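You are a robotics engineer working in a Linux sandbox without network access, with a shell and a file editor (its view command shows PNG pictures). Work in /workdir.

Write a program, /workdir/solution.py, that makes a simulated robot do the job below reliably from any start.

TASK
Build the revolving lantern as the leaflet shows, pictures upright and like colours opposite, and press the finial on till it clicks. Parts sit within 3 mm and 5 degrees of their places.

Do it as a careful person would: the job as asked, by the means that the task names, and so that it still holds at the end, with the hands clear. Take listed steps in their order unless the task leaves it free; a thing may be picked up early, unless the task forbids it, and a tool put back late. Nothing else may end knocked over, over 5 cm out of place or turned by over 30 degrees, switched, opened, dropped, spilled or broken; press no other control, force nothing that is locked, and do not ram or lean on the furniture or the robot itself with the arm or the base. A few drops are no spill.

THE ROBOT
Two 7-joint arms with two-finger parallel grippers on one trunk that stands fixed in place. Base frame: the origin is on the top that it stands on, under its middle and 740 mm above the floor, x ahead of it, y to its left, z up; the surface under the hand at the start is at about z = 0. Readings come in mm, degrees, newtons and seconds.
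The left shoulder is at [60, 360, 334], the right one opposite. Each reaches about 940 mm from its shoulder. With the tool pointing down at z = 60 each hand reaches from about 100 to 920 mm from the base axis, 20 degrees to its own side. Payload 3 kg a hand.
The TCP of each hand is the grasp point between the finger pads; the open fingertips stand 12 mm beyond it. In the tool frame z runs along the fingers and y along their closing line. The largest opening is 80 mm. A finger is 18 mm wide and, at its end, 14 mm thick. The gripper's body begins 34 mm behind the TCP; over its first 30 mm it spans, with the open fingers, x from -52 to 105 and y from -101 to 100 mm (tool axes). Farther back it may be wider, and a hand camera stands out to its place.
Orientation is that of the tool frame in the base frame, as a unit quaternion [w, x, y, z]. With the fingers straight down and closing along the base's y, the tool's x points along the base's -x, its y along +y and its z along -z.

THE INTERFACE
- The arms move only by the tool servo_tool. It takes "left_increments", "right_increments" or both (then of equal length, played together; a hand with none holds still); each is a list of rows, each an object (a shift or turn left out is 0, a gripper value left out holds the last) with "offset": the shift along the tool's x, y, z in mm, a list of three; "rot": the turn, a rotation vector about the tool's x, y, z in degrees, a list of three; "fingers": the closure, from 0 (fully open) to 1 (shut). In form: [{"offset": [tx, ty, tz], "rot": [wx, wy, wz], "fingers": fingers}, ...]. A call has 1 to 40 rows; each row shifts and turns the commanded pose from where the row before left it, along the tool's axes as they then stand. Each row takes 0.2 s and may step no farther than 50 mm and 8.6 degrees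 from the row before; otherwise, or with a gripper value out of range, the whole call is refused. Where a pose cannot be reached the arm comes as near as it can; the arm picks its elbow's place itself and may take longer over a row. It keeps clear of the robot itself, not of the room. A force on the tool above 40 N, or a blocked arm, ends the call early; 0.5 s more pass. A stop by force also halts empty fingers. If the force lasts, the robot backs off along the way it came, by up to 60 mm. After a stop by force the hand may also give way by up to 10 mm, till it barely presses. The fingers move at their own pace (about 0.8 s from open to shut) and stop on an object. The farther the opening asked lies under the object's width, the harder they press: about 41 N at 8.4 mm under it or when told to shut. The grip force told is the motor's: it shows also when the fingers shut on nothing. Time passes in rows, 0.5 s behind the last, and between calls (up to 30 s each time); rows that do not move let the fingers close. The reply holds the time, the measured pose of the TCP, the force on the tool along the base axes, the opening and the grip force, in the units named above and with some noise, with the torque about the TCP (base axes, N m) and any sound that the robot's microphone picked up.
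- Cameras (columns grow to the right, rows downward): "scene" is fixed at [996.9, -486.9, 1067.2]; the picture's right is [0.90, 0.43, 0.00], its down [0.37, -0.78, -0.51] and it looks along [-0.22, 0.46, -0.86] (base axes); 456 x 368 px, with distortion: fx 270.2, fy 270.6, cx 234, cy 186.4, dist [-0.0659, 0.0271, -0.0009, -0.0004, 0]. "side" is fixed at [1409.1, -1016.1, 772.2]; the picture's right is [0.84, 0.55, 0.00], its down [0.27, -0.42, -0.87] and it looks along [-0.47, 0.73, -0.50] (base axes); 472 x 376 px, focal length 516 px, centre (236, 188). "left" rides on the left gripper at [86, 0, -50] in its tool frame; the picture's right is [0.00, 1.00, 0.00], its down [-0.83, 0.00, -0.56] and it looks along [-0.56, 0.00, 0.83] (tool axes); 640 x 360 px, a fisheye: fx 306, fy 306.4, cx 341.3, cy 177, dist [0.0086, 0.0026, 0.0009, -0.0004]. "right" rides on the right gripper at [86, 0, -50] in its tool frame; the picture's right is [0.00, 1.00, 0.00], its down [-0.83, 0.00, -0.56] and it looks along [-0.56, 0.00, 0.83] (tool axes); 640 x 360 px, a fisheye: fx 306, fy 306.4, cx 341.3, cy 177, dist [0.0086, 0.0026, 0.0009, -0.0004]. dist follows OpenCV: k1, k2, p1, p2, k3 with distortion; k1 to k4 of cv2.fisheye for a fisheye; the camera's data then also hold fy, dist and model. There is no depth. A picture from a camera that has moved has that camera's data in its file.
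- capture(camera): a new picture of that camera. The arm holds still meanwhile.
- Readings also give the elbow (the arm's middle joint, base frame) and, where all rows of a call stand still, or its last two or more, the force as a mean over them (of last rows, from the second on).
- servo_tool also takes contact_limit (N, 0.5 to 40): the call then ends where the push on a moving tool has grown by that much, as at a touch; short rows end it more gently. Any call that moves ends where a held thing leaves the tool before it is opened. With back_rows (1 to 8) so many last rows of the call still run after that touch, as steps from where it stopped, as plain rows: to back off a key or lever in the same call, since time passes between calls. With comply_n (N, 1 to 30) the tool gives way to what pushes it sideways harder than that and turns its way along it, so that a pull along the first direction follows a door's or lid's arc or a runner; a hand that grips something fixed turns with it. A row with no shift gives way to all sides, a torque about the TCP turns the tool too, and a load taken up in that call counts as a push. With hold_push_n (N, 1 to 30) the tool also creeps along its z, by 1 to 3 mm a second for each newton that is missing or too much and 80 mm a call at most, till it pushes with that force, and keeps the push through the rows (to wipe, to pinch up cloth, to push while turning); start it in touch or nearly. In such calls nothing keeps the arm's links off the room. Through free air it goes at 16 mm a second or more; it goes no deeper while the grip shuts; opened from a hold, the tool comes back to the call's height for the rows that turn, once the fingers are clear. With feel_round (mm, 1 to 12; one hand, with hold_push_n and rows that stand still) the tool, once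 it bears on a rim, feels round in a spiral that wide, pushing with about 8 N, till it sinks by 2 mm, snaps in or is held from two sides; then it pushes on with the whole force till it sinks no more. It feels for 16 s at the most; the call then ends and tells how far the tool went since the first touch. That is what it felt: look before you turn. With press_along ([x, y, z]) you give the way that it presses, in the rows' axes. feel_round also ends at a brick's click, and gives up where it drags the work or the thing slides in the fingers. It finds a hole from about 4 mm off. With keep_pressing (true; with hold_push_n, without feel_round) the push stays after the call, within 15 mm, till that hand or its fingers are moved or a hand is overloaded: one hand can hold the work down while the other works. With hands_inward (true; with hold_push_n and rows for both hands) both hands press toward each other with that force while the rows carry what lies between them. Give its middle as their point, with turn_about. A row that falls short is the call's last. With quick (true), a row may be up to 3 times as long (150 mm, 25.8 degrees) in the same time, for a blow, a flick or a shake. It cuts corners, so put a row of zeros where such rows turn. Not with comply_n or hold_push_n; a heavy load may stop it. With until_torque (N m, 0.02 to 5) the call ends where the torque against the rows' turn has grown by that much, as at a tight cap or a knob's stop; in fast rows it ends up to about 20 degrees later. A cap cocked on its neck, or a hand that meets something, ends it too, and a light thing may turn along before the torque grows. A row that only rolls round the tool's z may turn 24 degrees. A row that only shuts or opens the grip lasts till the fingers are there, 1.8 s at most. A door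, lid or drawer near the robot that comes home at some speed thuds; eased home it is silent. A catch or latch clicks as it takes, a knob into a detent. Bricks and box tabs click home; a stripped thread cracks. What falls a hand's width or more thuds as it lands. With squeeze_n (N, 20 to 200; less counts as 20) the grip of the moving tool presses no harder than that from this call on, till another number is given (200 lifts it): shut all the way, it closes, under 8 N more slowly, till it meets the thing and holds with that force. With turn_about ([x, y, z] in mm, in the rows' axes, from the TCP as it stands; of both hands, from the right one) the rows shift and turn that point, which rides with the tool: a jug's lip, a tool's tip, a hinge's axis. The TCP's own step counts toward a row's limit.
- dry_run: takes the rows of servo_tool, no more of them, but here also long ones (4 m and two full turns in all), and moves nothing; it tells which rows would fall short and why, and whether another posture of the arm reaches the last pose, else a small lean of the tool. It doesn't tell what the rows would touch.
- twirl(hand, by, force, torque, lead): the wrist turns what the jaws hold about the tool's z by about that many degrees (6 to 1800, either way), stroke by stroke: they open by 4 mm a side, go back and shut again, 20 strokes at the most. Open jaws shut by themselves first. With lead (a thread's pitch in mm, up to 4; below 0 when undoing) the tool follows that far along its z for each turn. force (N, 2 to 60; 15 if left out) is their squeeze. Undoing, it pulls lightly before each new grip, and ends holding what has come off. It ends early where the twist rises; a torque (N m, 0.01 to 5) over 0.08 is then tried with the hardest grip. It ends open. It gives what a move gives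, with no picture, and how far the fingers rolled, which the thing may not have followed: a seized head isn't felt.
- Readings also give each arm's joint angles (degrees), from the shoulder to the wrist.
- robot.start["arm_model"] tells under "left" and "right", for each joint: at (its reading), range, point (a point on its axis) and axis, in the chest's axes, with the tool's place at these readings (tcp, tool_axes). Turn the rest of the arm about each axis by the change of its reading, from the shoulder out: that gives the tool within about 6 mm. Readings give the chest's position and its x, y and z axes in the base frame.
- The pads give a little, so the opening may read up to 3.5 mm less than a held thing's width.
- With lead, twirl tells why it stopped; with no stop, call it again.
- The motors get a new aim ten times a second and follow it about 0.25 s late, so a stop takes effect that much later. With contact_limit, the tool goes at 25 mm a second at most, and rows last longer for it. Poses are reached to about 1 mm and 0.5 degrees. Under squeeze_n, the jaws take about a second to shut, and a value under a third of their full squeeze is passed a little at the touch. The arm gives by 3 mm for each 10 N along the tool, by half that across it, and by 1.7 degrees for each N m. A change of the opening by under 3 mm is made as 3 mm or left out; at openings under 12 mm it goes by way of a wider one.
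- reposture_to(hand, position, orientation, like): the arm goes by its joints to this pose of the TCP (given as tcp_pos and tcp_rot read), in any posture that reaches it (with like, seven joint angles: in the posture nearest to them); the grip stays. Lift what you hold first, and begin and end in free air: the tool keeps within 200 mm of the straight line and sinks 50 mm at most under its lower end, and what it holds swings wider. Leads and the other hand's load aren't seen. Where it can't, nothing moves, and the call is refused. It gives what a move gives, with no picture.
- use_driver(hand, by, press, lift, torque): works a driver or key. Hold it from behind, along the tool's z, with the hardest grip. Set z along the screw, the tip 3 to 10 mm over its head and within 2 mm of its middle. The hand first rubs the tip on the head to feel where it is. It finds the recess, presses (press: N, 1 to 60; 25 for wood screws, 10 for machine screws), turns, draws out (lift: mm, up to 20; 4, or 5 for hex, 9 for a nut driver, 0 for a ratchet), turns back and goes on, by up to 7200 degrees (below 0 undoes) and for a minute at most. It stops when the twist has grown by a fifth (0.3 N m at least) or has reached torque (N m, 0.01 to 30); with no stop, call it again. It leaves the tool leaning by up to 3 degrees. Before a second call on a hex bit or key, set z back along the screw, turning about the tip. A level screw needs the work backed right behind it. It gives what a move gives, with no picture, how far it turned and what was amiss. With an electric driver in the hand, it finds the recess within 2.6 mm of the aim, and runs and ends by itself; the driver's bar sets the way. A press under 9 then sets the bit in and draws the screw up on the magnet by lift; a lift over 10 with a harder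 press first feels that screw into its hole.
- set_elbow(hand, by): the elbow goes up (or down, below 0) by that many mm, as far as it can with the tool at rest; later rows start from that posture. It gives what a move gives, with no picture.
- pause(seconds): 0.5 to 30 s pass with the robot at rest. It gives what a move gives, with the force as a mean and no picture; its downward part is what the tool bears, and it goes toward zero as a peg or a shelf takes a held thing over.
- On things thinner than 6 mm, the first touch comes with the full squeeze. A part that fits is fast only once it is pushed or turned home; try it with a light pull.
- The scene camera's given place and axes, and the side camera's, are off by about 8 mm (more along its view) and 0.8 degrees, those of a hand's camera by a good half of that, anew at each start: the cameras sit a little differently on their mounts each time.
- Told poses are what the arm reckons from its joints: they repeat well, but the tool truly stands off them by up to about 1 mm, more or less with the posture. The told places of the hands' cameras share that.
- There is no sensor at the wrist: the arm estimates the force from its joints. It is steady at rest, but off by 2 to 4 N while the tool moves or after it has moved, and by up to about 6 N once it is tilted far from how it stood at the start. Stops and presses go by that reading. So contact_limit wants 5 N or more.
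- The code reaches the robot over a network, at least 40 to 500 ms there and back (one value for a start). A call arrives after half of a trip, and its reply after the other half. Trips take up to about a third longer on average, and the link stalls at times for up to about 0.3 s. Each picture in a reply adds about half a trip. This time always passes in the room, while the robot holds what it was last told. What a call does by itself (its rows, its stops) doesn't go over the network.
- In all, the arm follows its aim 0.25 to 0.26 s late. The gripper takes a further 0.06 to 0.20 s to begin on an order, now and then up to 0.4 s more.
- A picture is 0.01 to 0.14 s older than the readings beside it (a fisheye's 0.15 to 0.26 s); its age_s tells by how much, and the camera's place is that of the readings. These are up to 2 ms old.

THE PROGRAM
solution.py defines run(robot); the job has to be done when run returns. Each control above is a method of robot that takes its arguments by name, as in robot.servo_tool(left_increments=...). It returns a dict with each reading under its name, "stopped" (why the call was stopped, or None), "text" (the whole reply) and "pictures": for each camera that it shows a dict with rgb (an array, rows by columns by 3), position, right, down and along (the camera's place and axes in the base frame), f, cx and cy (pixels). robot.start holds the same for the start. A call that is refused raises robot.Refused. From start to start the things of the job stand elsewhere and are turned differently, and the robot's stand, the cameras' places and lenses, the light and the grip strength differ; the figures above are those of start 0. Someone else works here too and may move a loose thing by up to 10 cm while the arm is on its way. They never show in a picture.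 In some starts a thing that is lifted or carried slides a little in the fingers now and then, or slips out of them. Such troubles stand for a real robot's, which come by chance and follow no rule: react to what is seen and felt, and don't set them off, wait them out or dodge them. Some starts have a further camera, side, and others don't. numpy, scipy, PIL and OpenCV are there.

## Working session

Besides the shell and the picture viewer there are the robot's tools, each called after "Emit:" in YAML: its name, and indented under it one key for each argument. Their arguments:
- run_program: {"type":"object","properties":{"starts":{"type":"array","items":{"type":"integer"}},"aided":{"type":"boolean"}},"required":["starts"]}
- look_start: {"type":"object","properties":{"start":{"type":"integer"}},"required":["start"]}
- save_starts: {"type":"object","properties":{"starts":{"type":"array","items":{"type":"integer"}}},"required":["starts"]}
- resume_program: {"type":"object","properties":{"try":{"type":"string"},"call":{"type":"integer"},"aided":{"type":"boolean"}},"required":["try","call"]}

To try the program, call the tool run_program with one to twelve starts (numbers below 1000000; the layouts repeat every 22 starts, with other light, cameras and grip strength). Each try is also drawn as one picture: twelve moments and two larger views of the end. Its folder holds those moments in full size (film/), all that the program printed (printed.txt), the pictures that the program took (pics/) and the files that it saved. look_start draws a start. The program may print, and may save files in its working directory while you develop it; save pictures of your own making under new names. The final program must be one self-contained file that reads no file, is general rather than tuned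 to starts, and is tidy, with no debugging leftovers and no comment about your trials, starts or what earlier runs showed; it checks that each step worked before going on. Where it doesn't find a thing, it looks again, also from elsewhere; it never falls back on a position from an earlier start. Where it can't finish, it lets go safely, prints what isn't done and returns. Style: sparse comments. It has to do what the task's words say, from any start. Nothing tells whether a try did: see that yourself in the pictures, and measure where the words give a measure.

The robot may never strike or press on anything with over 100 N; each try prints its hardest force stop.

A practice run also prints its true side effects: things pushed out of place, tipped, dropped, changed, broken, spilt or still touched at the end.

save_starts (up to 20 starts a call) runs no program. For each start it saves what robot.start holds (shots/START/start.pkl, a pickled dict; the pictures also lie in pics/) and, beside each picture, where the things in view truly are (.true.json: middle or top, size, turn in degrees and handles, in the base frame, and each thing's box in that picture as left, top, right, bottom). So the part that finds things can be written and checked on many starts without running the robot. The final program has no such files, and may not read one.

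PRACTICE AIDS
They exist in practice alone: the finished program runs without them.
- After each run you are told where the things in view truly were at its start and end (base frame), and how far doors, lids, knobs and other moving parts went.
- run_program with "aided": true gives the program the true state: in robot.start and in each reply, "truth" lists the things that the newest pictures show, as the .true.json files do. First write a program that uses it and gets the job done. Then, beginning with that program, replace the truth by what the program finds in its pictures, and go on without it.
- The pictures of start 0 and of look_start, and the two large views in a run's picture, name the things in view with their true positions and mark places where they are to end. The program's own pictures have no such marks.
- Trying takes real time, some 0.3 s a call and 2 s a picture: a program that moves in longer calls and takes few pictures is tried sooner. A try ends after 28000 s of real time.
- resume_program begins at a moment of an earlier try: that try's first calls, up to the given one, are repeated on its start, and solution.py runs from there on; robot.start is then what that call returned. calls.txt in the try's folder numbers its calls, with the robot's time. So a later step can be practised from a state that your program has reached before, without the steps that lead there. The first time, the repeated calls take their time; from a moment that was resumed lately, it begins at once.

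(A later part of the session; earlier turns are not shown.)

```bash
cd /workdir && cat src/d_view.py src/e_find.py src/f_fit.py src/f_mounts.py
```

```text
# ---------------------------------------------------------------- pictures

def ramp(x, start, end):
    return np.clip((x - start) / (end - start), 0, 1)


def likeness(paint, rgb):
    """How well colours, given relative to the table's grey, match a paint (0 to 1)."""
    r, g, b = np.moveaxis(np.maximum(rgb, .05), -1, 0)
    warm, blue, bright = np.log(r / g), np.log(b / g), np.maximum(r, g)
    if paint in ('red', 'lacquer'):
        return ramp(warm, .4, .75) * ramp(blue, -.35, -.2) * ramp(bright, .3, .45)
    if paint == 'green':
        return ramp(warm, -.15, -.35)
    if paint in ('wood', 'gold', 'fan'):
        return ramp(blue, -.1, -.22) * ramp(warm, 0, .08) * ramp(warm, .8, .55)
    if paint == 'cream':
        return ramp(bright, 1.15, 1.4) * ramp(blue, -.02, -.06) * ramp(warm, .2, .1)
    if paint == 'ivory':
        return ramp(blue, -.04, -.09) * ramp(warm, .18, .11) * ramp(bright, .5, .7)
    if paint == 'colour':
        return ramp(np.hypot(warm, blue), .2, .3)
    if paint == 'white':
        return ramp(np.minimum(g, b), .85, 1.3)
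    if paint == 'dark':
        return ramp(bright, .95, .65)
    if paint == 'print':
        return np.maximum(ramp(warm, .25, .4), ramp(blue, -.5, -.65))
    return ramp(np.hypot(warm, blue), .2, .1) * ramp(bright, .5, .7)


def finger_boxes(gap):
    return [s for y in (-1, 1) for s in (box(9.5, 8, -8, 13, 0, y * (gap / 2 + 7.5)),
                                         box(11, 14, -36, -8, 0, y * (gap / 2 + 15)))]


class View:
    """A picture from a hand's fisheye camera."""

    def __init__(self, picture, hand, tool, gap):
        self.hand, self.tool, self.rgb = hand, tool, picture['rgb']
        self.told = np.eye(4)
        self.told[:3, :3] = Rotation.from_matrix(
            np.array([picture['right'], picture['down'], picture['along']], float).T).as_matrix()
        self.told[:3, 3] = picture['position']
        self.pose = self.told
        self.focal = np.array([picture['f'], picture.get('fy', picture['f'])])
        self.centre = np.array([picture['cx'], picture['cy']])
        self.lens = np.r_[picture['dist'][3::-1], 1]
        self.size = np.array(self.rgb.shape[1::-1])
        self.fingers = placed(tool, finger_boxes(gap))
        self.image, self.maps = None, {}

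    @property
    def eye(self):
        return self.pose[:3, 3]

    def project(self, points):
        X = (points - self.eye) @ self.pose[:3, :3]
        r = np.hypot(X[..., 0], X[..., 1]) + 1e-9
        angle = np.minimum(np.arctan2(r, X[..., 2]), 1.5)
        return X[..., :2] * (angle * np.polyval(self.lens, angle**2) / r)[..., None] * self.focal + self.centre

    def local_rays(self, pixels):
        x = (pixels - self.centre) / self.focal
        angle = radius = np.linalg.norm(x, axis=-1) + 1e-9
        for _ in range(4):
            angle = radius / np.polyval(self.lens, angle**2)
        return np.concatenate([x * (np.sin(angle) / radius)[..., None], np.cos(angle)[..., None]], -1)

    def rays(self, pixels):
        return self.local_rays(pixels) @ self.pose[:3, :3].T

    def shows(self, pixels, margin=3):
        inside = ((pixels > margin) & (pixels < self.size - 1 - margin)).all(-1)
        return inside & (np.linalg.norm((pixels - self.centre) / self.focal, axis=-1) < 1.04)

    def sees(self, points, solids=(), slack=3.):
        distance = np.linalg.norm(points - self.eye, axis=1)
        first = cast(self.fingers + list(solids), self.eye, unit(points - self.eye)).min(0)
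        return self.shows(self.project(points)) & (first > distance - slack)

    def read(self, image, pixels):
        pixels = pixels.astype(np.float32)
        return cv2.remap(image, pixels[..., 0], pixels[..., 1], cv2.INTER_LINEAR, borderMode=cv2.BORDER_REPLICATE)

    def colours(self, points):
        return self.read(self.image, self.project(points)[None])[0]

    def balance(self, grey):
        """Scales the colours by the table's grey, or by the one given if too little of the table shows."""
        table = grid(np.arange(660, 930, 10), np.arange(-550, 450, 10), [0])
        pixels = self.project(table)
        seen = self.read(self.rgb, pixels[None])[0][self.sees(table)].astype(float)
        seen = seen[np.ptp(seen, axis=1) < .2 * seen.max(1)]
        if len(seen) > 150:
            grey = np.median(seen, 0)
        self.image = cv2.GaussianBlur((self.rgb / grey).astype(np.float32), (0, 0), .6)
        return grey

    def map(self, paint):
        if paint not in self.maps:
            self.maps[paint] = likeness(paint, self.image).astype(np.float32)
        return self.maps[paint]


def grid(*axes):
    return np.array(list(itertools.product(*axes)), float)


# ---------------------------------------------------------------- finding parts

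def spots(paint, weight, z, points):
    return [(paint, z, x, y, weight / len(points)) for x, y in points]


def circle(r, n=12, x=0.):
    a = np.arange(n) * 2 * np.pi / n
    return np.c_[x + r * np.cos(a), r * np.sin(a)]


def outline(hx, hy, n=5):
    t = np.linspace(-.85, .85, n)
    return np.vstack([grid(t * hx, (-hy, hy)), grid((-hx, hx), t * hy)])


# Turns to try, and the colours expected (weight over 0) or not (under 0) around a part on the table.
PROBES = {
    'base': (range(0, 90, 5), spots('red', .5, 18, outline(63, 63)) + spots('red', .5, 18, outline(30, 30, 3))
             + spots('red', -.7, 18, outline(82, 82))),
    'frame': (range(0, 90, 5), spots('red', .5, 24, outline(62, 62)) + spots('red', .5, 24, outline(43, 43))
              + spots('red', -.6, 24, outline(82, 82)) + spots('red', -.6, 24, outline(15, 15, 2))),
    'roof': (range(0, 90, 5), spots('green', .7, 12, outline(57, 57)) + spots('red', .3, 54, circle(7, 6))
             + spots('green', -.7, 12, outline(71, 71))),
    'light': ([0], spots('cream', 1, 18, np.vstack([circle(9), circle(16)])) + spots('cream', -1, 18, circle(27))),
    'drum': ([0], spots('fan', .7, 54, circle(24, 17)) + spots('red', .5, 72, circle(3, 4))
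             + spots('fan', -.5, 54, circle(41, 17))),
    'finial': (range(0, 360, 15), spots('wood', .5, 10, circle(7, 8)) + spots('wood', .5, 6, circle(3.5, 6, 13))
               + spots('wood', -.8, 10, circle(28, 16, 4)) + spots('wood', -.4, 10, circle(15, 8)[2:7])
               + spots('red', -1, 10, circle(16, 8, 4)) + spots('green', -1, 10, circle(16, 8, 4))),
    'post stand': (range(0, 360, 3), spots('wood', .7, 18, outline(94, 24, 7))
                   + spots('wood', .3, 120, grid(POST_SLOTS, [0])) + spots('wood', -.7, 18, outline(110, 40, 7))),
    'panel stand': (range(0, 180, 4), spots('print', .4, 110, grid((-40, -20, 0, 20, 40), PANEL_SLOTS))
                    + spots('print', .6, 54, grid((-40, -20, 0, 20, 40), PANEL_SLOTS))
                    + spots('print', -.7, 110, outline(60, 68)) + spots('red', -.5, 18, outline(30, 36))),
    'leaflet': (np.arange(-21, 21.1, 1.5), [p for inset, weight in ((6, .5), (-6, -.5)) for p in
                spots('white', weight, 2, grid([96 - inset], np.linspace(-200, 200, 21)))
                + spots('white', weight, 2, grid(range(-10, 91, 10), (inset - 210, 210 - inset)))]),
}


class Maps:
    """Several views laid over each other on level planes."""
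    CELL, MARGIN = 2, 130

    def __init__(self, views, solids, x_range=(440, 960), y_range=(-720, 1000)):
        self.views, self.solids, self.layers, self.planes = views, solids, {}, {}
        self.xs, self.ys = (np.arange(*r, self.CELL, dtype=np.float32) for r in (x_range, y_range))
        self.depths = []
        for v in views:
            pixels = np.stack(np.meshgrid(*(np.arange(0, n + 4, 4.) for n in v.size)), -1)
            depth = cast(v.fingers + solids, v.eye, v.rays(pixels.reshape(-1, 2))).min(0).reshape(pixels.shape[:2])
            self.depths.append(np.where(v.shows(pixels), np.minimum(depth, 650), 0).astype(np.float32))

    def layer(self, paint, z):
        if z not in self.planes:
            points = np.stack(np.meshgrid(self.xs, self.ys, [z]), -1)[:, :, 0]
            self.planes[z] = []
            for v, depth in zip(self.views, self.depths):
                pixels, distance = v.project(points).astype(np.float32), np.linalg.norm(points - v.eye, axis=-1)
                weight = (v.read(depth, pixels / 4) > distance - 5) * np.minimum(300 / distance, 1)
                self.planes[z].append((pixels, weight.astype(np.float32)))
        if (paint, z) not in self.layers:
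            total = sum(v.read(v.map(paint), p) * w for v, (p, w) in zip(self.views, self.planes[z]))
            mean = total / (sum(w for _, w in self.planes[z]) + .1)
            self.layers[paint, z] = np.pad(cv2.GaussianBlur(mean, (0, 0), .8), self.MARGIN)
        return self.layers[paint, z]

    def clutter(self):
        """Low blocks wherever something coloured shows beside the known things."""
        layer = self.layer('colour', 10)[self.MARGIN:-self.MARGIN, self.MARGIN:-self.MARGIN]
        rows, columns = np.nonzero(cv2.erode(layer, np.ones((3, 3))) > .6)
        points = np.c_[self.xs[columns], self.ys[rows], np.full((len(rows), 2), [10, 0])]
        cells = np.unique(np.rint(points[clearances(self.solids, points) > 9, :2] / 16), axis=0) * 16
        return [box(10, 10, 0, 10, x, y) for x, y in cells]

    def find(self, kind, count=1, apart=40):
        """The best places for a part, as (score, pose on the table)."""
        yaws, probes = PROBES[kind]
        best = np.full((len(self.ys), len(self.xs)), -9, np.float32)
        turn = np.zeros_like(best)
        for yaw in yaws:
            score, R = np.zeros_like(best), pose(yaw=yaw)[:2, :2]
            for paint, z, x, y, weight in probes:
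                i, j = np.rint(R @ [x, y] / self.CELL).astype(int) + self.MARGIN
                score = cv2.scaleAdd(self.layer(paint, z)[j:j + len(self.ys), i:i + len(self.xs)], weight, score)
            turn[score > best] = yaw
            best = np.maximum(best, score)
        found = []
        for _ in range(count):
            j, i = np.unravel_index(best.argmax(), best.shape)
            found.append((float(best[j, i]), pose(self.xs[i], self.ys[j], 0, turn[j, i])))
            best[np.hypot(self.xs - self.xs[i], self.ys[:, None] - self.ys[j]) < apart] = -9
        return found


# ---------------------------------------------------------------- fitting outlines

def edges(solid, eye, step):
    """Points and directions along the lines that can form a solid's outline from the eye."""
    half, e, lines = solid.half, apply(inv(solid.pose), eye), []

    def line(middle, axis):
        n = int(np.clip(2 * half[axis] / step, 0, 50))
        t = (np.arange(n)[:, None] + .5) / max(n, 1) * 2 - 1
        lines.append((middle + t * half * np.eye(3)[axis], np.tile(np.eye(3)[axis], (n, 1))))

    def ring(middle, u, v, r):
        n = int(np.clip(6.3 * r / step, 12, 90))
        c, s = circle(1, n).T[:, :, None]
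        lines.append((middle + r * (c * u + s * v), c * v - s * u))

    if solid.form == 'box':
        for axis, a, b in itertools.product(range(3), (-1, 1), (-1, 1)):
            corner = np.insert([a, b], axis, 0) * half
            if (corner * (e - corner) > 0).sum() in (1, 1 + (solid.paint == 'lacquer')):
                line(corner, axis)
    elif solid.form == 'rod':
        for z in (-half[2], half[2]):
            ring(z * UP, *np.eye(3)[:2], half[0])
        spread = np.arccos(min(1, half[0] / np.hypot(*e[:2])))
        for a in np.arctan2(e[1], e[0]) + np.array([-spread, spread]):
            line(half * [np.cos(a), np.sin(a), 0], 2)
    else:
        u, k = unit(np.cross(e, [.3, .5, .8])), half[0]**2 / (e @ e)
        ring(k * e, u, np.cross(unit(e), u), half[0] * np.sqrt(1 - k))
    points, directions = (np.vstack(x) for x in zip(*lines or [(np.zeros((0, 3)),) * 2]))
    return apply(solid.pose, points), directions @ solid.pose[:3, :3].T


def paints_hit(solids, eye, rays):
    """Distances to the solids, and the paint that each ray meets; lacquer shows none at a grazing angle."""
    hits = cast(solids, eye, rays)
    first = np.where(np.isfinite(hits.min(0)), hits.argmin(0), -1)
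    seen = np.array([s.paint or '' for s in solids] + [''])[first]
    for i in set(first[seen == 'lacquer']):
        s, at = solids[i], np.flatnonzero(first == i)
        face = (np.abs(apply(inv(s.pose), eye + rays[at] * hits[i, at, None])) - s.half).argmax(1)
        seen[at[(np.abs(dot(rays[at], s.pose[:3, :3].T[face])) < .36) & (s.form == 'box')]] = ''
    return hits, seen


def visible_outline(view, own, others):
    """Where a part's paints should end in a view: points, pixels, outward normals and paints."""
    step = max(1., np.linalg.norm(own[0].pose[:3, 3] - view.eye) / 100)
    pieces = [edges(s, view.eye, step) + (s.paint,) for s in own if s.paint]
    points, directions = (np.vstack([p[i] for p in pieces]) for i in (0, 1))
    paints = np.concatenate([[p[2]] * len(p[0]) for p in pieces])
    pixels = view.project(points)
    normals = unit(view.project(points + .1 * directions) - pixels) @ [[0, 1], [-1, 0]]
    keep = view.shows(pixels, 6)
    points, pixels, normals, paints = points[keep], pixels[keep], normals[keep], paints[keep]
    distance, sides = np.linalg.norm(points - view.eye, axis=1), []
    for side in (-1, 1):
        rays = view.rays(pixels + side * 1.2 * normals)
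        hits, seen = paints_hit(own + view.fingers + others, view.eye, rays)
        sides.append((seen == paints, hits.min(0) - distance, hits[len(own):].min(0) - distance))
    (in_a, depth_a, other_a), (in_b, depth_b, other_b) = sides
    keep = (in_a != in_b) & (np.abs(np.where(in_a, depth_a, depth_b)) < 12) & (np.minimum(other_a, other_b) > -4)
    keep &= np.where(in_a, depth_b, depth_a) > -6
    return points[keep], pixels[keep], (normals * np.where(in_a, 1, -1)[:, None])[keep], paints[keep]


def trace(view, pixels, normals, paints, reach):
    """How far outward from the pixels each paint ends in the picture, and how surely."""
    steps = np.arange(-reach - 2, reach + 2.1, .5)
    lines = pixels[:, None] + steps[:, None] * normals[:, None]
    sideways = normals[:, None] @ [[0, 1], [-1, 0]]
    colours = np.mean([view.read(view.image, lines + k * sideways) for k in (-1, 0, 1)], 0)
    steep = np.linalg.norm(colours[:, 2:] - colours[:, :-2], axis=2)[:, 2:-2]
    before, peak, after = steep[:, :-2], steep[:, 1:-1], steep[:, 2:]
    gate = np.zeros_like(peak)
    for paint in set(paints):
        like = likeness(paint, colours[paints == paint])
        gate[paints == paint] = like[:, :-8] * (1 - (0 if paint == 'paper' else .9) * like[:, 8:])
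    sure = gate * ramp(peak, .01, .08) * ((peak >= before) & (peak > after))
    best = (sure * np.sqrt(peak) * np.exp(-.7 * (steps[4:-4] / reach)**2)).argmax(1)
    at = np.arange(len(pixels)), best
    between = (before[at] - after[at]) / np.minimum(before[at] - 2 * peak[at] + after[at], -1e-6) / 4
    return steps[4:-4][best] + np.clip(between, -.25, .25), sure[at]


def leverage(T, points, gradients):
    """Change of the residuals with a small twist of the frame T."""
    g = gradients @ T[:3, :3]
    return np.hstack([g, np.radians(np.cross(apply(inv(T), points), g))])


def outline_terms(view, own, others, reach):
    points, pixels, normals, paints = visible_outline(view, own, others)
    if not len(points):
        return np.zeros((0, 3)), np.zeros((0, 3)), np.zeros(0), np.zeros(0)
    gradients = np.stack([dot(view.project(points + .1 * e) - pixels, normals) * 10 for e in np.eye(3)], 1)
    return (points, gradients) + trace(view, pixels, normals, paints, reach)


def robust_solve(J, offsets, sure, prior, stiffness, reach):
    """The step that explains the offsets best; outliers count less and less."""
    x = np.zeros(J.shape[1])
    for scale in np.geomspace(reach, max(.5, reach / 5), 8):
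        w = sure / (1 + ((offsets - J @ x) / scale)**2)**2
        x = np.linalg.solve(J.T * w @ J + np.diag(stiffness), J.T * w @ offsets - stiffness * prior)
    return x


def fit(views, shape, T, spread, others, pivot=None, reaches=(8, 4, 2)):
    """The pose of a part that matches its outline in the views, and the share of it that is found there.

    spread tells how far the part may be off T, as shifts and turns in the frame pivot."""
    pivot = T if pivot is None else pivot
    total, stiffness = np.zeros(7), 1 / np.r_[np.maximum(spread, 1e-3), .3]**2
    for reach in reaches:
        frame = pivot @ twist(total[:6])
        terms = [outline_terms(v, placed(frame @ inv(pivot) @ T, shape), others, reach) for v in views]
        points, gradients, offsets, sure = (np.concatenate(x) for x in zip(*terms))
        if len(points) < 6:
            return T, 0.
        J, offsets = np.c_[leverage(frame, points, gradients), np.ones(len(points))], offsets - total[6]
        step = robust_solve(J, offsets, sure, total, stiffness, reach)
        total += step
    share = np.mean(np.minimum(1, 2 * sure) * (np.abs(offsets - J @ step) < 1))
    return pivot @ twist(total[:6]) @ inv(pivot) @ T, float(share)


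# ---------------------------------------------------------------- the cameras' mounts

# Points and directions of the lines where the dark pads meet the white fingers, with the hand wide open.
PAD_EDGES = np.array([[(9, -49, 3.5), (9, 49, 3.5), (0, -49, -4.8), (0, 49, -4.8)], [UP, UP, (1, 0, 0), (1, 0, 0)]])


def ray_miss(p1, r1, p2, r2):
    """How far two rays pass each other (about in pixels), and how far along each they do."""
    n = np.cross(r1, r2)
    square, apart = dot(n, n) + 1e-12, p2 - p1
    d1, d2 = dot(np.cross(apart, r2), n) / square, dot(np.cross(apart, r1), n) / square
    return 300 * dot(apart, n) / np.sqrt(square) / np.hypot(d1, d2), d1, d2


def shared_features(views):
    """For each feature that two views show: their indices, and its ray in each camera's frame."""
    sift, features = cv2.SIFT_create(contrastThreshold=.015, enable_precise_upscale=True), []
    for v in views:
        points, marks = sift.detectAndCompute(cv2.cvtColor(v.rgb, cv2.COLOR_RGB2GRAY), None)
        small = np.array([p.size < 8 for p in points])
        features.append((v.local_rays(np.array([p.pt for p in points])[small]),
                         np.sqrt(marks / marks.sum(1, keepdims=True))[small]))
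    told, pairs = np.array([v.told for v in views]), []
    for i, j in itertools.combinations(range(len(views)), 2):
        (a, marks_a), (b, marks_b) = features[i], features[j]
        unlike = np.sqrt(np.maximum(0, 2 - 2 * marks_a @ marks_b.T))
        m, n = np.nonzero(unlike < .6)
        miss, d1, d2 = ray_miss(told[i, :3, 3], a[m] @ told[i, :3, :3].T, told[j, :3, 3], b[n] @ told[j, :3, :3].T)
        off = (np.abs(miss) > 8) | (np.minimum(d1, d2) < 120)
        unlike[m[off], n[off]] = 2
        best, (first, second) = unlike.argmin(1), np.partition(unlike, 1, 1)[:, :2].T
        sure = (first < .45) & (first < .75 * second) & (unlike.argmin(0)[best] == np.arange(len(a)))
        pairs += [(i, j, *a[k], *b[best[k]]) for k in np.flatnonzero(sure)]
    pairs = np.array(pairs)
    return (*pairs[:, :2].T.astype(int), pairs[:, 2:5], pairs[:, 5:8])


def pad_rays(views):
    """Rays to the pads' edges, in the frame of one hand's camera."""
    view, (middles, directions) = views[0], PAD_EDGES
    points = middles[:, None] + np.linspace(-5, 5, 7)[:, None] * directions[:, None]
    brightness = np.log(np.median([v.image.mean(2) for v in views], 0) + .05)

    def pixels(p):
        return view.project(apply(view.tool, p))

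    shifts = grid(*[np.arange(-10, 10.1, .7)] * 3)[:, None]
    inside, outside = (view.read(brightness, pixels(points.reshape(-1, 3) * [1, k, 1] + shifts)) for k in (.985, 1.015))
    points = points + shifts[np.minimum(outside - inside, .7).sum(1).argmax()]
    normals = unit(pixels(points + .1 * directions[:, None]) - pixels(points)) @ [[0, 1], [-1, 0]]
    normals *= np.sign(dot(normals, pixels(points * [1, 1.01, 1]) - pixels(points)))[..., None]
    offsets = [np.median([trace(v, p, n, np.full(7, 'dark'), 3)[0] for v in views]) for p, n in zip(pixels(points), normals)]
    return view.local_rays(pixels(points[:, 3]) + normals[:, 3] * np.c_[offsets])


def calibrate(views):
    """How each camera really sits on its hand, from the features that the views share and from its own fingers."""
    i, j, rays_i, rays_j = shared_features(views)
    told, hands = np.array([v.told for v in views]), [HANDS.index(v.hand) for v in views]
    own = [[v for v in views if v.hand == hand] for hand in HANDS]
    pads = [pad_rays(vs) for vs in own]
    spread = np.array([[5, 5, 5, .5, .5, .5]] * 2 + [[.4, .4, .4, .04, .04, .04]] * len(views))

    def misses(x):
        d = x.reshape(-1, 6) * spread
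        cameras = [inv(vs[0].tool) @ vs[0].told @ twist(mount) for vs, mount in zip(own, d)]
        at_pads = [ray_miss(T[:3, 3], rays @ T[:3, :3].T, *PAD_EDGES)[0] for T, rays in zip(cameras, pads)]
        d = d[hands] + d[2:]
        eyes = told[:, :3, 3] + (told[:, :3, :3] @ d[:, :3, None])[..., 0]
        R = told[:, :3, :3] @ Rotation.from_rotvec(d[:, 3:], degrees=True).as_matrix()
        a, b = np.einsum('nab,nb->na', R[i], rays_i), np.einsum('nab,nb->na', R[j], rays_j)
        return np.r_[np.ravel(at_pads), ray_miss(eyes[i], a, eyes[j], b)[0]]

    x, weights = np.zeros(spread.size), np.r_[np.full(8, 100.), np.full(len(i), 6.)]
    for reach in (20, 5, 2.5):
        now = misses(x)
        J = np.array([misses(x + .01 * e) - now for e in np.eye(len(x))]).T / .01
        x += robust_solve(J, -now, weights, x, np.ones(len(x)), reach)
    return {hand: twist(d) for hand, d in zip(HANDS, x.reshape(-1, 6) * spread)}
```

```bash
cd /workdir && cat src/g_scene.py src/h_plan.py src/i_body.py
```

```text
# ---------------------------------------------------------------- the scene

FINIAL_REST = pose(z=10.5, pitch=109) @ pose(z=-9.5)
ON_TABLE = np.array([6, 6, 0, 0, 0, 6.])
# How far a part that rests somewhere may be off its assumed pose (shifts, then turns).
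PLAY = {'frame': [6, 6, 3, 5, 5, 6], 'light': [6, 6, 0, 0, 0, 0], 'drum': [6, 6, 0, 0, 0, 0],
        'finial': [6, 6, 0, 0, 0, 20], 'post': [.3, .3, 0, 1, 1, 1], 'spindle': [.3, .3, 0, 1, 1, 0],
        'panel': [1.5, .8, 0, 2, 0, .7], 'leaflet': [10, 20, 0, 0, 0, 2]}
LOOSE = ('base', 'frame', 'roof', 'post stand', 'panel stand', 'drum', 'light', 'finial')
SEATS = {'post stand': {'spindle': pose(-80, 0, 6), **{f'post#{i}': pose(x, 0, 7) for i, x in enumerate(POST_SLOTS)}},
         'panel stand': {f'panel#{i}': pose(0, y, 8) for i, y in enumerate(PANEL_SLOTS)}}
TABLE = box(1500, 1500, -50, 0)
FOUND = .25


class Scene:
    """The poses of all known things by name, and what each stands in or is built on."""

    def __init__(self):
        self.poses, self.carriers = {}, {}

    def copy(self):
        scene = Scene()
        scene.poses, scene.carriers = dict(self.poses), dict(self.carriers)
        return scene

    def riders(self, name):
        return [rider for rider, carrier in self.carriers.items() if carrier == name]

    def solids(self, but=()):
        return [s for name, T in self.poses.items() if name not in but for s in solids_of(name, T)]

    def move(self, name, T):
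        if name not in self.poses:
            for rider, seat in SEATS.get(name, {}).items():
                self.poses[rider], self.carriers[rider] = seat, name
        change = T @ inv(self.poses.get(name, np.eye(4)))
        self.poses.update({rider: change @ self.poses[rider] for rider in self.riders(name)})
        self.poses[name] = T

    def measure(self, name, views, start=None, reaches=(8, 4, 2)):
        kind, T = kind_of(name), self.poses[name] if start is None else start
        pivot = T @ inv(FINIAL_REST) if kind == 'finial' else T
        views = [v for v in views if np.linalg.norm(v.project(T[:3, 3]) - v.centre) < 400]
        if not views:
            return T, 0.
        return fit(views, SHAPES[kind], T, PLAY.get(kind, ON_TABLE), self.solids([name]), pivot, reaches)

    def find_leaflets(self, views):
        found = [self.measure('leaflet', views, T @ pose(yaw=facing), (12, 6, 3))
                 for _, T in Maps(views, [], (440, 720)).find('leaflet', 8) for facing in (0, 180)]
        kept = []
        for T, share in sorted(found, key=lambda f: -f[1]):
            if share > .42 and all(abs(T[1, 3] - other[1, 3]) > 420 for other in kept):
                kept.append(T)
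        self.poses.update({f'leaflet#{i}': T for i, T in enumerate(kept)})
        return len(kept)

    def find(self, kind, views, maps):
        """Puts a loose part where it fits best, apart from the other things; tells how well it does."""
        best, others = (0., None), self.solids([kind] + self.riders(kind))
        for score, T in maps.find(kind, 6 if kind == 'finial' else 2):
            if score < .4 or clearances(others, np.r_[T[:2, 3], 9, 9][None])[0] < -3:
                continue
            starts = {'frame': [T @ pose(z=12), T], 'finial': [T @ FINIAL_REST, T @ pose(8, yaw=180) @ FINIAL_REST]}
            for start in starts.get(kind, [T]):
                trial = self.copy()
                trial.move(kind, start)
                found, share = trial.measure(kind, views)
                best = max(best, (share * score, found), key=lambda b: b[0])
        if best[0] > FOUND:
            self.move(kind, best[1])
        return best[0]

    def yellowness(self, panel, views):
        points, solids = apply(self.poses[panel], grid(range(-36, 37, 6), (-2, 2), range(30, 101, 5))), self.solids()
        rgb = np.vstack([v.colours(points)[v.sees(points, solids, 1)] for v in views])
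        return np.median(np.log((rgb[:, 1] + .02) / (rgb[:, 2] + .02)))


# ---------------------------------------------------------------- planning

SWIVELS = np.arange(-60, 61, 15.)
FINGER_BALLS = 12


def cover(solids, radius=8.):
    """Balls that fill the given solids."""
    balls = []
    for s in solids:
        r = min(radius, max(s.half.min(), 4))
        inner = np.maximum(s.half - r, 0)
        points = grid(*(np.linspace(-h, h, int(np.ceil(h / 9)) + 1) for h in inner))
        if s.form != 'box':
            points[:, :2] *= np.minimum(1, inner[0] / (np.hypot(*points[:, :2].T) + 1e-9))[:, None]
        balls.append(np.c_[apply(s.pose, points), np.full(len(points), r)])
    return np.vstack(balls)


def rate(arm, poses, ways, gap, solids, now):
    """How well the arm goes straight from each tool pose along each of the ways, and the joints at the first way's end.

    The score is 0 where the arm falls short or touches a solid."""
    scores, starts = np.zeros(len(poses)), np.zeros((len(poses), 7))
    ways = np.array([np.broadcast_to(way, (len(poses), 3)) for way in ways])
    steps = (np.linalg.norm(ways, axis=2).max(1) // 25).astype(int) + 1
    level_jaws = np.abs(poses[:, 2, 1]) < .2
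    index, room = np.flatnonzero(level_jaws & arm.may_reach(poses)), np.full(len(poses), 30.)
    for way, t in [(ways[0], 0)] + [(way, (i + 1) / n) for way, n in zip(ways, steps) for i in range(n)]:
        gaps = clearances(solids, placed_balls(moved(poses[index], t * way[index]), arm.hand_balls(gap)), 15)
        body = np.where(gaps[:, :FINGER_BALLS].min(1) > .5, gaps[:, FINGER_BALLS:].min(1), 0)
        room[index] = np.minimum(room[index], 2 * body)
        index = index[room[index] > 0]
    if not len(index):
        return scores, starts
    index, swivel = np.repeat(index, len(SWIVELS)), np.tile(SWIVELS, len(index))
    room, joints = room[index], arm.solve(poses[index], swivel)[None]
    for leg in range(len(ways) + 1):
        if leg:
            goals = moved(poses[index], ways[leg - 1, index])
            joints = np.concatenate([joints, arm.follow(joints[0], goals, steps[leg - 1])[None]])
        keep = ~np.isnan(joints[leg, :, 0])
        if keep.any():
            room[keep] = np.minimum(room[keep], clearances(solids, arm.balls(joints[leg, keep]), 30).min(1))
        keep &= room > 0
        if not keep.any():
            return scores, starts
        index, swivel, room, joints = index[keep], swivel[keep], room[keep], joints[:, keep]
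    bend = -np.degrees(joints[:, :, 3].max(0))
    ease = np.exp(-np.abs(swivel) / 250 - np.abs(joints[1] - now).max(1) / 25) * (.4 + .6 * ramp(bend, 35, 60))
    score = (1 - np.exp(-(room / 8)**1.6)) * ease
    order = np.argsort(score)
    scores[index[order]], starts[index[order]] = score[order], joints[1, order]
    return scores, starts


def route(arm, start, goal, tool_balls, solids, margin):
    """Joint poses that lead from start to goal in straight legs, clear of the solids; None if none do."""
    def room(q):
        return clearances(solids, arm.balls(q, tool_balls), 40).min(1)

    ends = np.array([start, goal])
    end_tcp, end_room = arm.frames(ends)[:, 7, :3, 3], room(ends)

    def clear(a, b):
        q = np.linspace(a, b, int(np.abs(a - b).max() / .04) + 3)
        tcp = arm.frames(q)[:, 7, :3, 3]
        strays = np.linalg.norm(tcp - np.linspace(tcp[0], tcp[-1], len(q)), axis=1).max()
        if strays > 170 or tcp[:, 2].min() < min(tcp[0, 2], tcp[-1, 2]) - 35:
            return False
        # The margin is less near the two ends, where things may be close.
        near = np.linalg.norm(tcp[:, None] - end_tcp, axis=2) / 8 + end_room - 2
        return bool((room(q) > np.minimum(margin, near.min(1))).all())

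    if clear(start, goal):
        return [goal]
    random = np.random.default_rng(0)
    share = random.choice([0, .25, .5, .75, 1], (240, 1), p=[.27, .14, .18, .14, .27])
    vias, rise = start + share * (goal - start), np.linspace(20, 330, 240)[:, None]
    aside = random.normal([-.25, 0, 0], [.25, .25, 0], (240, 3)) * random.choice([0, 1, 1], (240, 1))
    vias = arm.follow(vias, moved(arm.frames(vias)[:, 7], rise * (UP + aside)), 4)
    share, vias = share[~np.isnan(vias[:, 0]), 0], vias[~np.isnan(vias[:, 0])]
    share, vias = share[room(vias) > margin], vias[room(vias) > margin]
    firsts, lasts = [], []
    for t, via in zip(share, vias):
        first, last = t < 1 and clear(start, via), t > 0 and clear(via, goal)
        if first and last:
            return [via, goal]
        for a, b in [(via, b) for b in lasts[-4:] if first] + [(a, via) for a in firsts[-4:] if last]:
            if clear(a, b):
                return [a, b, goal]
        firsts += [via] * bool(first)
        lasts += [via] * bool(last)
    return None


# ---------------------------------------------------------------- moving and looking

Load = namedtuple('Load', 'name in_hand start carrier origin')
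CAMERA = pose(86, 0, -50, pitch=-34)
# Tool poses (point, heading, tilt, spin) from which the right hand looks the table over; the left mirrors them.
SURVEY = (((700, -200, 390), 0, 0, -100), ((600, -330, 400), 0, -15, 180), ((720, -480, 380), 0, 0, 90),
          ((720, -160, 380), 10, 5, 100), ((790, -110, 340), 15, 25, 15), ((790, -430, 340), 0, 25, 0))
PARKING = ((520, -470, 440), 0, 0, 90)


class Body:
    """The robot with what it knows of its surroundings."""

    def __init__(self, robot):
        self.robot, self.state = robot, robot.start
        self.arms = {hand: Arm(hand, self.state['chest position']) for hand in HANDS}
        self.scene, self.clutter = Scene(), []
        self.loads, self.aims = dict.fromkeys(HANDS), {}
        self.mounts = {hand: np.eye(4) for hand in HANDS}
        self.greys = {hand: np.full(3, 128.) for hand in HANDS}

    def call(self, control, **arguments):
        try:
            self.state = getattr(self.robot, control)(**arguments)
        except self.robot.Refused as refusal:
            raise Refusal(f'a move was refused: {refusal}')
        return self.state['stopped']

    def tool(self, hand):
        T = moved(np.eye(4), self.state[hand + '_tcp_pos'])
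        T[:3, :3] = Rotation.from_quat(np.roll(self.state[hand + '_tcp_rot'], -1)).as_matrix()
        return T

    def joints(self, hand):
        return self.arms[hand].from_readings(self.state[hand + '_joint angles'])

    def gap(self, hand):
        return self.state[hand + '_finger_gap']

    def force(self, hand):
        return np.array(self.state[hand + '_ft_force'], float)

    def held(self, hand):
        return self.tool(hand) @ self.loads[hand].in_hand

    def obstacles(self, but=(), scene=None):
        return (scene or self.scene).solids(but) + self.clutter + [TABLE, box(200, 900, 0, 130, 245)]

    def bulk(self, hand, q, margin=0.):
        """Solids that cover an arm and its hand."""
        balls = self.arms[hand].balls(q, [(0, -55, -50, 75), (0, 55, -50, 75), (50, 0, -60, 75)]).reshape(-1, 4)
        return [ball(r + margin, 0)._replace(pose=pose(x, y, z)) for x, y, z, r in balls]

    def glide(self, hand, T, speed=150., gap=None, **options):
        """Moves the tool straight to T or, with a contact limit, till it touches."""
        change = inv(self.tool(hand)) @ T
        shift, turn = change[:3, 3], rotvec(change[:3, :3])
        n = int(max(np.linalg.norm(shift) / (.2 * speed), np.linalg.norm(turn) / 6)) + 1
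        rows = [{'offset': (shift @ twist(np.r_[0, 0, 0, turn * i / n])[:3, :3] / n).tolist(),
                 'rot': (turn / n).tolist()} for i in range(n)]
        if gap is not None:
            rows[0]['fingers'] = 1 - gap / 80
        for i in range(0, n, 40):
            stopped = self.call('servo_tool', **{hand + '_increments': rows[i:i + 40]}, **options)
            if stopped and 'contact_limit' not in options:
                raise Failed(f'the {hand} arm was stopped: {stopped}')
            if stopped:
                return

    def nudge(self, hand, shift, speed=150., **options):
        self.glide(hand, moved(self.tool(hand), shift), speed, **options)

    def fingers(self, hand, gap, **options):
        self.call('servo_tool', **{hand + '_increments': [{'fingers': 1 - gap / 80}]}, **options)

    def travel(self, hand, goal):
        """Takes the arm to the joint pose by a clear way."""
        arm, load = self.arms[hand], self.loads[hand]
        balls = arm.hand_balls(self.gap(hand))
        if load:
            balls = np.vstack([balls, cover(solids_of(kind_of(load.name), load.in_hand))])
        solids, self.aims[hand] = self.obstacles() + self.bulk(OTHER[hand], self.joints(OTHER[hand])), goal
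        for margin in (25, 12, 4):
            legs = route(arm, self.joints(hand), goal, balls, solids, margin)
            if legs:
                break
        else:
            raise NoWay(f'the {hand} arm finds no clear way')
        for q in legs:
            self.swing(hand, q)

    def swing(self, hand, q, halvings=3):
        """Goes straight to a joint pose; a way that is refused as a whole is taken in halves."""
        T = self.arms[hand].frames(q)[0, 7]
        try:
            stopped = self.call('reposture_to', hand=hand, position=T[:3, 3].tolist(), like=self.arms[hand].to_readings(q),
                                orientation=np.roll(Rotation.from_matrix(T[:3, :3]).as_quat(), 1).tolist())
        except Refusal:
            log('NOTE refused', halvings)  #DEV
            if not halvings:
                raise
            self.swing(hand, (self.joints(hand) + q) / 2, halvings - 1)
            return self.swing(hand, q, halvings - 1)
        if stopped:
            raise Failed(f'the {hand} arm was stopped on its way: {stopped}')

    def posture(self, hand, point, heading, tilt, spin):
        s = self.arms[hand].side
        T = tool_pose(np.multiply(point, [1, s, 1]), heading * s, tilt, spin * s)
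        return self.arms[hand].solve(T[None], np.zeros(1))[0]

    def park(self, hand):
        q = self.posture(hand, *PARKING)
        if np.abs(q - self.joints(hand)).max() > .1:
            self.travel(hand, q)

    def look(self, hand, past_load=True, settle=True):
        if settle:
            self.call('pause', seconds=.5)
        view = View(self.robot.capture(camera=hand)['pictures'][hand], hand, self.tool(hand), self.gap(hand))
        view.pose = view.told @ self.mounts[hand]
        self.greys[hand] = view.balance(self.greys[hand])
        if past_load and self.loads[hand]:
            view.fingers += solids_of(self.loads[hand].name, self.held(hand))
        return view

    def survey(self):
        views = []
        for hand in HANDS:
            self.park(OTHER[hand])
            for viewpoint in SURVEY:
                self.travel(hand, self.posture(hand, *viewpoint))
                views.append(self.look(hand))
        return views

    def get_bearings(self):
        """Rises clear of the table, looks it over, sets the cameras' mounts right and finds all parts."""
        for hand in HANDS:
            self.nudge(hand, UP * max(0, 420 - self.tool(hand)[2, 3]), 220, gap=80)
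        self.scene.poses['unknown'] = pose()
        self.park('right')
        views = self.survey()
        del self.scene.poses['unknown']
        self.mounts = calibrate(views)
        for v in views:
            v.pose = v.told @ self.mounts[v.hand]
        self.scene.find_leaflets(views)
        for kind in LOOSE:
            if kind in ('base', 'finial'):
                maps = Maps(views, self.scene.solids(), y_range=(-680, 640))
            if self.scene.find(kind, views, maps) <= FOUND:
                raise Failed(f'the {kind} is nowhere to be seen')
        self.clutter = Maps(views, self.scene.solids(), (500, 920), (-560, 560)).clutter()
        return views
```

```bash
cd /workdir && cat src/j_build.py
```

```text
# ---------------------------------------------------------------- how each part is handled

def grips(tips, tilts, along=(0,), aside=(0,)):
    """Grips from above that bring the fingertips down to the given height."""
    return np.array([tool_pose((x, y, tips + 12 * np.cos(np.radians(t)) + 9 * abs(np.sin(np.radians(t)))), 0, t)
                     for t, x, y in grid(tilts, along, aside)])


def turns(count):
    return np.array([pose(yaw=a) for a in np.arange(count) * 360 / count])


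def lying_grip(yaw, tilt):
    """A grip on the lying finial from any side."""
    middle = pose(6.6 * abs(np.sin(np.radians(yaw))), yaw=yaw)
    back = (1.5 + 9 * abs(np.sin(np.radians(tilt))) - 9.5) / np.cos(np.radians(tilt)) + 12
    return inv(FINIAL_REST) @ middle @ tool_pose((0, 0, 9.5), 0, tilt) @ pose(z=-back)


# turns: how often a grip repeats around the part; width: between the pads; opening: on the way to it;
# entry: length of the way into its seat; support: what it is built on; seats: its places there.
Handling = namedtuple('Handling', 'grips turns width opening entry support seats')
ROUND = 24
HANDLING = {
    'light': Handling(grips(6.5, range(-50, 51, 10)), ROUND, 40, 56, 4, 'base', [pose(z=18)]),
    'spindle': Handling(grips(60, range(-50, 51, 10)), ROUND, 6, 26, 12, 'light', [pose(z=6)]),
    'drum': Handling(grips(57, range(-40, 41, 10)), ROUND, 14, 34, 54, 'light', [pose(z=33)]),
    'post': Handling(grips(98, range(-50, 51, 5)), 4, 16, 30, 11, 'base', [pose(x, y, 7) for x, y in CORNERS]),
    'panel': Handling(grips(88, range(-30, 31, 5), (-25, 0, 25)), 2, 4, 15, 121, 'base', turns(4) @ pose(0, 53, 18)),
    'frame': Handling(grips(1.5, range(-30, 31, 10), aside=(-53.15, 53.15)), 4, 33.5, 52, 11, 'base', [pose(z=128)]),
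    'roof': Handling(grips(37, range(-50, 51, 10)), 4, 26, 46, 8, 'frame', [pose(z=4)]),
    'finial': Handling(np.array([tool_pose((0, 0, 9.5), 0, s * t) @ pose(z=-7.5) for t in range(65, 86, 5)
                                 for s in (-1, 1)]), ROUND, 21, 42, 8, 'roof', [pose(z=53)]),
}
LYING_SIDES = grid([yaw for yaw in range(0, 360, 15) if yaw % 180 not in (45, 60, 120, 135)], range(-40, 41, 10))
LYING_GRIPS = np.array([lying_grip(*side) for side in LYING_SIDES])
HOVER = 60.
# Where to try next if a part stands on the rim of its seat.
PECKS = np.vstack([[(0, 0), (0, 0)], circle(1.3, 4)[[0, 2, 1, 3]], circle(2.3, 8)[[1, 5, 3, 7, 0, 4, 2, 6]]])

# Tool poses whose camera looks at the origin from all sides, and the boxes by which a hand hides things.
LOOKOUTS = np.array([pose(yaw=side) @ tool_pose(apply(pose(pitch=rise), (-far, 0, 0)), pan, 90 - rise, 180) @ inv(CAMERA)
                     for side, rise, far, pan in grid(range(0, 360, 15), (20, 30, 40, 50), (270, 340, 420), (-30, 0, 30))])
PALM = [box(30, 101, -115, -34), box(35, 22, -95, -42, 75)]

Grasp = namedtuple('Grasp', 'hand name grip start')


def level(T):
    return pose(*T[:3, 3], yaw_of(T))


def facing(seat, T, count):
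    """The seat turned about its axis as near to T as the part's symmetry allows."""
    yaw = yaw_of(inv(seat) @ T)
    return seat @ pose(yaw=yaw if count == ROUND else np.round(yaw * count / 360) * 360 / count)


def refit(views, shape, T, others, pivot, tight, wide):
    """A pose near T or, if that fits clearly better, one farther off; its share; and whether it is the latter."""
    near = fit(views, shape, T, tight, others, pivot, (5, 2))
    far = fit(views, shape, T, wide, others, pivot, (14, 7, 4, 2))
    return (*far, True) if far[1] > near[1] + .15 else (*near, False)


# ---------------------------------------------------------------- picking and placing

class Hands(Body):
    def call(self, control, **arguments):
        stopped = super().call(control, **arguments)
        for hand, load in self.loads.items():
            if load and self.gap(hand) < .55 * HANDLING[kind_of(load.name)].width:
                self.scene.poses[load.name], self.loads[hand] = self.held(hand), None
                raise Missing(load.name, 'slipped out of the fingers')
        return stopped

    def locate(self, hand, name):
        """Measures a part from close by, with the stand that it is in."""
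        view, before = self.look(hand), self.scene.poses[name]
        whole = self.scene.carriers.get(name, name)
        T, share = self.scene.measure(whole, [view])
        if share < .35:
            raise Missing(whole)
        self.scene.move(whole, T)
        if whole != name:
            start = T @ SEATS[whole][name] if whole in SEATS else self.scene.poses[name]
            leans = (-2, 0, 2) if kind_of(name) == 'panel' else (0,)
            fits = [self.scene.measure(name, [view], start @ pose(roll=lean), (7, 4, 2)) for lean in leans]
            self.scene.move(name, max(fits + [(start, .25)], key=lambda f: f[1])[0])
        if np.linalg.norm((self.scene.poses[name] - before)[:3, 3]) > 9:
            raise Failed(f'the {kind_of(name)} has been shifted')

    def grasp(self, grasp):
        hand, name, grip, start = grasp
        h = HANDLING[kind_of(name)]
        self.park(OTHER[hand])
        self.fingers(hand, h.opening)
        self.travel(hand, start)
        self.locate(hand, name)
        goal = self.scene.poses[name] @ grip
        self.glide(hand, moved(goal, 28 * UP), 60)
        self.glide(hand, goal, 25, contact_limit=8)
        if np.linalg.norm((self.tool(hand) - goal)[:3, 3]) > 2.5:
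            raise Missing(name, 'could not be reached')
        self.fingers(hand, 0)
        if not .55 * h.width < self.gap(hand) < h.width + (12 if name == 'finial' else 3):
            raise Missing(name, 'was missed')

    def pick(self, grasp):
        hand, name = grasp.hand, grasp.name
        self.grasp(grasp)
        T, carrier = self.scene.poses.pop(name), self.scene.carriers.pop(name, None)
        in_hand = inv(self.tool(hand)) @ T
        in_hand[1, 3] = inv(grasp.grip)[1, 3]
        origin = level(inv(self.scene.poses[carrier]) @ T) if carrier else T
        self.loads[hand] = Load(name, in_hand, grasp.start, carrier, origin)
        self.nudge(hand, 25 * UP, 30)
        self.nudge(hand, (HOVER - 25) * UP, 80)

    def release(self, hand, T, carrier=None):
        """Lets go of the part, which then is at T, and rises."""
        name, self.loads[hand] = self.loads[hand].name, None
        self.scene.poses[name] = T
        if carrier:
            self.scene.carriers[name] = carrier
        self.fingers(hand, HANDLING[kind_of(name)].opening)
        self.nudge(hand, 45 * UP, 60)

    def set_down(self, hand, T):
        """Lowers the part from over T till it rests on the table."""
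        goal = T @ inv(self.loads[hand].in_hand)
        self.glide(hand, moved(goal, 12 * UP), 50)
        self.glide(hand, moved(goal, -5 * UP), 12, contact_limit=5)
        self.release(hand, T)

    def post_witness(self, hand, seat):
        """Brings the other hand's camera to where it shows the held part and its seat from the side, if it can."""
        other, tool, kind = OTHER[hand], self.tool(hand), kind_of(self.loads[hand].name)
        now = self.joints(hand)[None]
        seated = self.arms[hand].follow(now, moved(tool, (seat - self.held(hand))[:3, 3])[None], 6)
        busy = self.bulk(hand, np.vstack([now, seated[~np.isnan(seated[:, 0])]]), 25)
        middle = tool[:3, 3] * [1, 1, .5]
        tools = moved(LOOKOUTS, middle)
        tools = tools[(tools[:, 0, 3] > 450) & ((tools[:, 1, 3] - middle[1]) * self.arms[other].side < 0)]
        scores, starts = rate(self.arms[other], tools, [0 * UP], self.gap(other), self.obstacles() + busy, self.joints(other))
        screens = self.scene.solids() + placed(tool, PALM + finger_boxes(self.gap(hand)))
        targets = [cover(solids_of(kind, self.held(hand)))[:, :3], apply(pose(*seat[:2, 3], 20), np.c_[circle(70), [0] * 12])]
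        for k in np.flatnonzero(scores):
            eye = (tools[k] @ CAMERA)[:3, 3]
            shown = [np.mean(cast(screens, eye, unit(p - eye)).min(0) > np.linalg.norm(p - eye, axis=1)) for p in targets]
            scores[k] *= np.prod(shown) * (.2 + abs(unit(middle - eye) @ tool[:3, 1])) * 300 / np.linalg.norm(middle - eye)
        for k in np.argsort(-scores)[:min(3, (scores > .05).sum())]:
            log('NOTE witness', round(scores[k], 2), (tools[k] @ CAMERA)[:3, 3] - middle)  #DEV
            try:
                self.travel(other, starts[k])
                return [other]
            except NoWay:
                continue
        return []

    def watch(self, hands, whole, but=(), first=False):
        """Pictures from the hands that agree on where the lantern or a stand is; this is measured anew."""
        scene, views = self.scene, [self.look(hand, past_load=False, settle=hand == hands[0]) for hand in hands]
        firm = [whole] + [n for n in scene.riders(whole) if kind_of(n) in ('post', 'frame', 'roof') and n not in but]
        shape = [s for n in firm for s in solids_of(n, inv(scene.poses[whole]) @ scene.poses[n])]
        others, load = scene.solids(firm), self.loads[hands[0]]
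        others += solids_of(load.name, self.held(hands[0])) if load else []
        wide, start = [6, 6, 1, .2, .2, 6], level(scene.poses[whole])
        start[2, 3] *= not first
        found, share, _ = refit(views[:1], shape, start, others, start, wide if first else [.5, .5, .4, .1, .1, .3], wide)
        if first and share < .3:
            raise Missing(whole)
        scene.move(whole, level(found))
        for view in views[1:]:
            view.fingers += views[0].fingers + placed(views[0].tool, PALM)
            seen, share = fit([view], shape, found, [1.5, 1.5, 1.5, .15, .15, .15], others, reaches=(5, 3, 2))
            if share > .3:
                view.pose = found @ inv(seen) @ view.pose
        return views

    def sight(self, hands, support, first=False):
        """Measures the held part and what it goes on in the same pictures; tells how the part sits in the hand."""
        hand, scene = hands[0], self.scene
        name, whole = self.loads[hand].name, scene.carriers.get(support, support)
        views = self.watch(hands, whole, first=first)
        T, _, slid = refit(views, SHAPES[kind_of(name)], self.held(hand), scene.solids(), self.tool(hand),
                           [.7, .4, .7, .3, .7, .3], [4, .5, 4, .3, 5, .3])
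        if slid:
            log('NOTE slid')  #DEV
            self.loads[hand] = self.loads[hand]._replace(in_hand=inv(self.tool(hand)) @ T)
        if first and support != whole:
            scene.poses[support] = fit(views, SHAPES[support], scene.poses[support], [.7, .7, .3, 0, 0, .5],
                                       scene.solids([support]) + solids_of(name, T), reaches=(4, 2))[0]
        return inv(self.tool(hand)) @ T

    def insert(self, hand, support, seat):
        """Brings the held part from over its seat down into it, lets go and checks it."""
        name, whole = self.loads[hand].name, self.scene.carriers.get(support, support)
        h, hands = HANDLING[kind_of(name)], [hand] + self.post_witness(hand, self.scene.poses[support] @ seat)

        def goal(rise, aside=(0, 0)):
            T = facing(level(self.scene.poses[support]) @ seat, self.held(hand), h.turns)
            return moved(T @ inv(in_hand), [*aside, rise])

        def short():
            return (self.tool(hand) - goal(0))[2, 3]

        def entered():
            return short() < .85 * h.entry - 1

        in_hand = self.sight(hands, support, first=True)
        self.glide(hand, goal(h.entry + 9), 40)
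        in_hand, pushes = self.sight(hands, support), 0
        for aside in PECKS:
            aside = aside * (not entered())
            self.glide(hand, goal(min(short(), h.entry) + 3, aside), 15)
            self.glide(hand, goal(-5, aside), 15, contact_limit=6)
            in_hand = self.sight(hands, support)
            log('   SHORT', name, short(), (self.tool(hand) - goal(0))[:2, 3])  #DEV
            if entered() and (1.5 < short() < 12 or name == 'finial'):
                self.nudge(hand, -(short() + 8) * UP, 10, contact_limit=30 if name == 'finial' else 12)
                in_hand, pushes = self.sight(hands, support), pushes + 1
                log('   PUSHED', name, short(), (self.tool(hand) - goal(0))[:2, 3])  #DEV
            if short() < 2.4:
                self.release(hand, goal(0) @ in_hand, whole)
                return self.check(hands, name)
            if pushes > 3:
                break
        raise Failed(f'the {kind_of(name)} does not go into its place')

    def put_back(self, hand):
        load = self.loads[hand]
        self.travel(hand, load.start)
        if load.carrier:
            self.insert(hand, load.carrier, load.origin)
        else:
            self.set_down(hand, load.origin)

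    def check(self, hands, name):
        """Looks whether a part that was let go sits in its place; if it does not, it counts as loose again."""
        views = self.watch(hands, self.scene.carriers[name], [name])
        seat = self.scene.poses[name]
        T, share, _ = refit(views, SHAPES[kind_of(name)], seat, self.scene.solids([name]), seat,
                            [1, 1, .3, .5, .5, 1], [5, 5, 2, 3, 3, 4])
        off = inv(seat) @ T
        if share < .25:
            raise Missing(name, 'does not show in its place')
        if np.linalg.norm(off[:3, 3]) > 3 or lean_of(off) > 5:
            self.scene.poses[name] = T
            del self.scene.carriers[name]
            raise Failed(f'the {kind_of(name)} does not sit right')

    def seek(self, name, hand):
        """Finds a thing anew: looks from where the hand is, then from the best points of the survey."""
        kind, scene, last = kind_of(name), self.scene, self.scene.poses[name][:3, 3]
        lost = [name] + scene.riders(name)

        def remoteness(lookout):
            eye = apply(inv(self.arms[lookout[0]].frames(lookout[1])[0, 7] @ CAMERA), last)
            return np.linalg.norm(eye)**3 / eye[2]**2

        views = [self.look(hand)]
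        for hand, q in sorted([(h, self.posture(h, *v)) for h in HANDS for v in SURVEY], key=remoteness)[:6]:
            self.park(OTHER[hand])
            self.travel(hand, q)
            views.append(self.look(hand))
            if len(views) < 3:
                continue
            for carrier, seat in self.vacancies(name):
                T, share = scene.measure(name, views, seat, (5, 2))
                if share > .45:
                    scene.poses[name], scene.carriers[name] = T, carrier
                    return
            if kind in PROBES:
                span = 50 * len(views)
                maps = Maps(views, scene.solids(lost), (max(last[0] - span, 440), min(last[0] + span, 960)),
                            (last[1] - span, last[1] + span))
                if scene.find(kind, views, maps) > FOUND:
                    scene.carriers.pop(name, None)
                    return
        raise Failed(f'the {kind} is nowhere to be seen')

    def vacancies(self, name):
        """The free places for a part in the lantern and in the stands, as (carrier, pose)."""
        kind, scene, places = kind_of(name), self.scene, []
        if kind in HANDLING and scene.carriers.get(HANDLING[kind].support, HANDLING[kind].support) == 'base':
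            places += [('base', level(scene.poses[HANDLING[kind].support]) @ seat) for seat in HANDLING[kind].seats]
        places += [(stand, scene.poses[stand] @ seats[name]) for stand, seats in SEATS.items() if name in seats]
        taken = [T for other, T in scene.poses.items() if kind_of(other) == kind and other != name]
        return [(c, T) for c, T in places if all(np.linalg.norm((T - other)[:3, 3]) > 20 for other in taken)]
```

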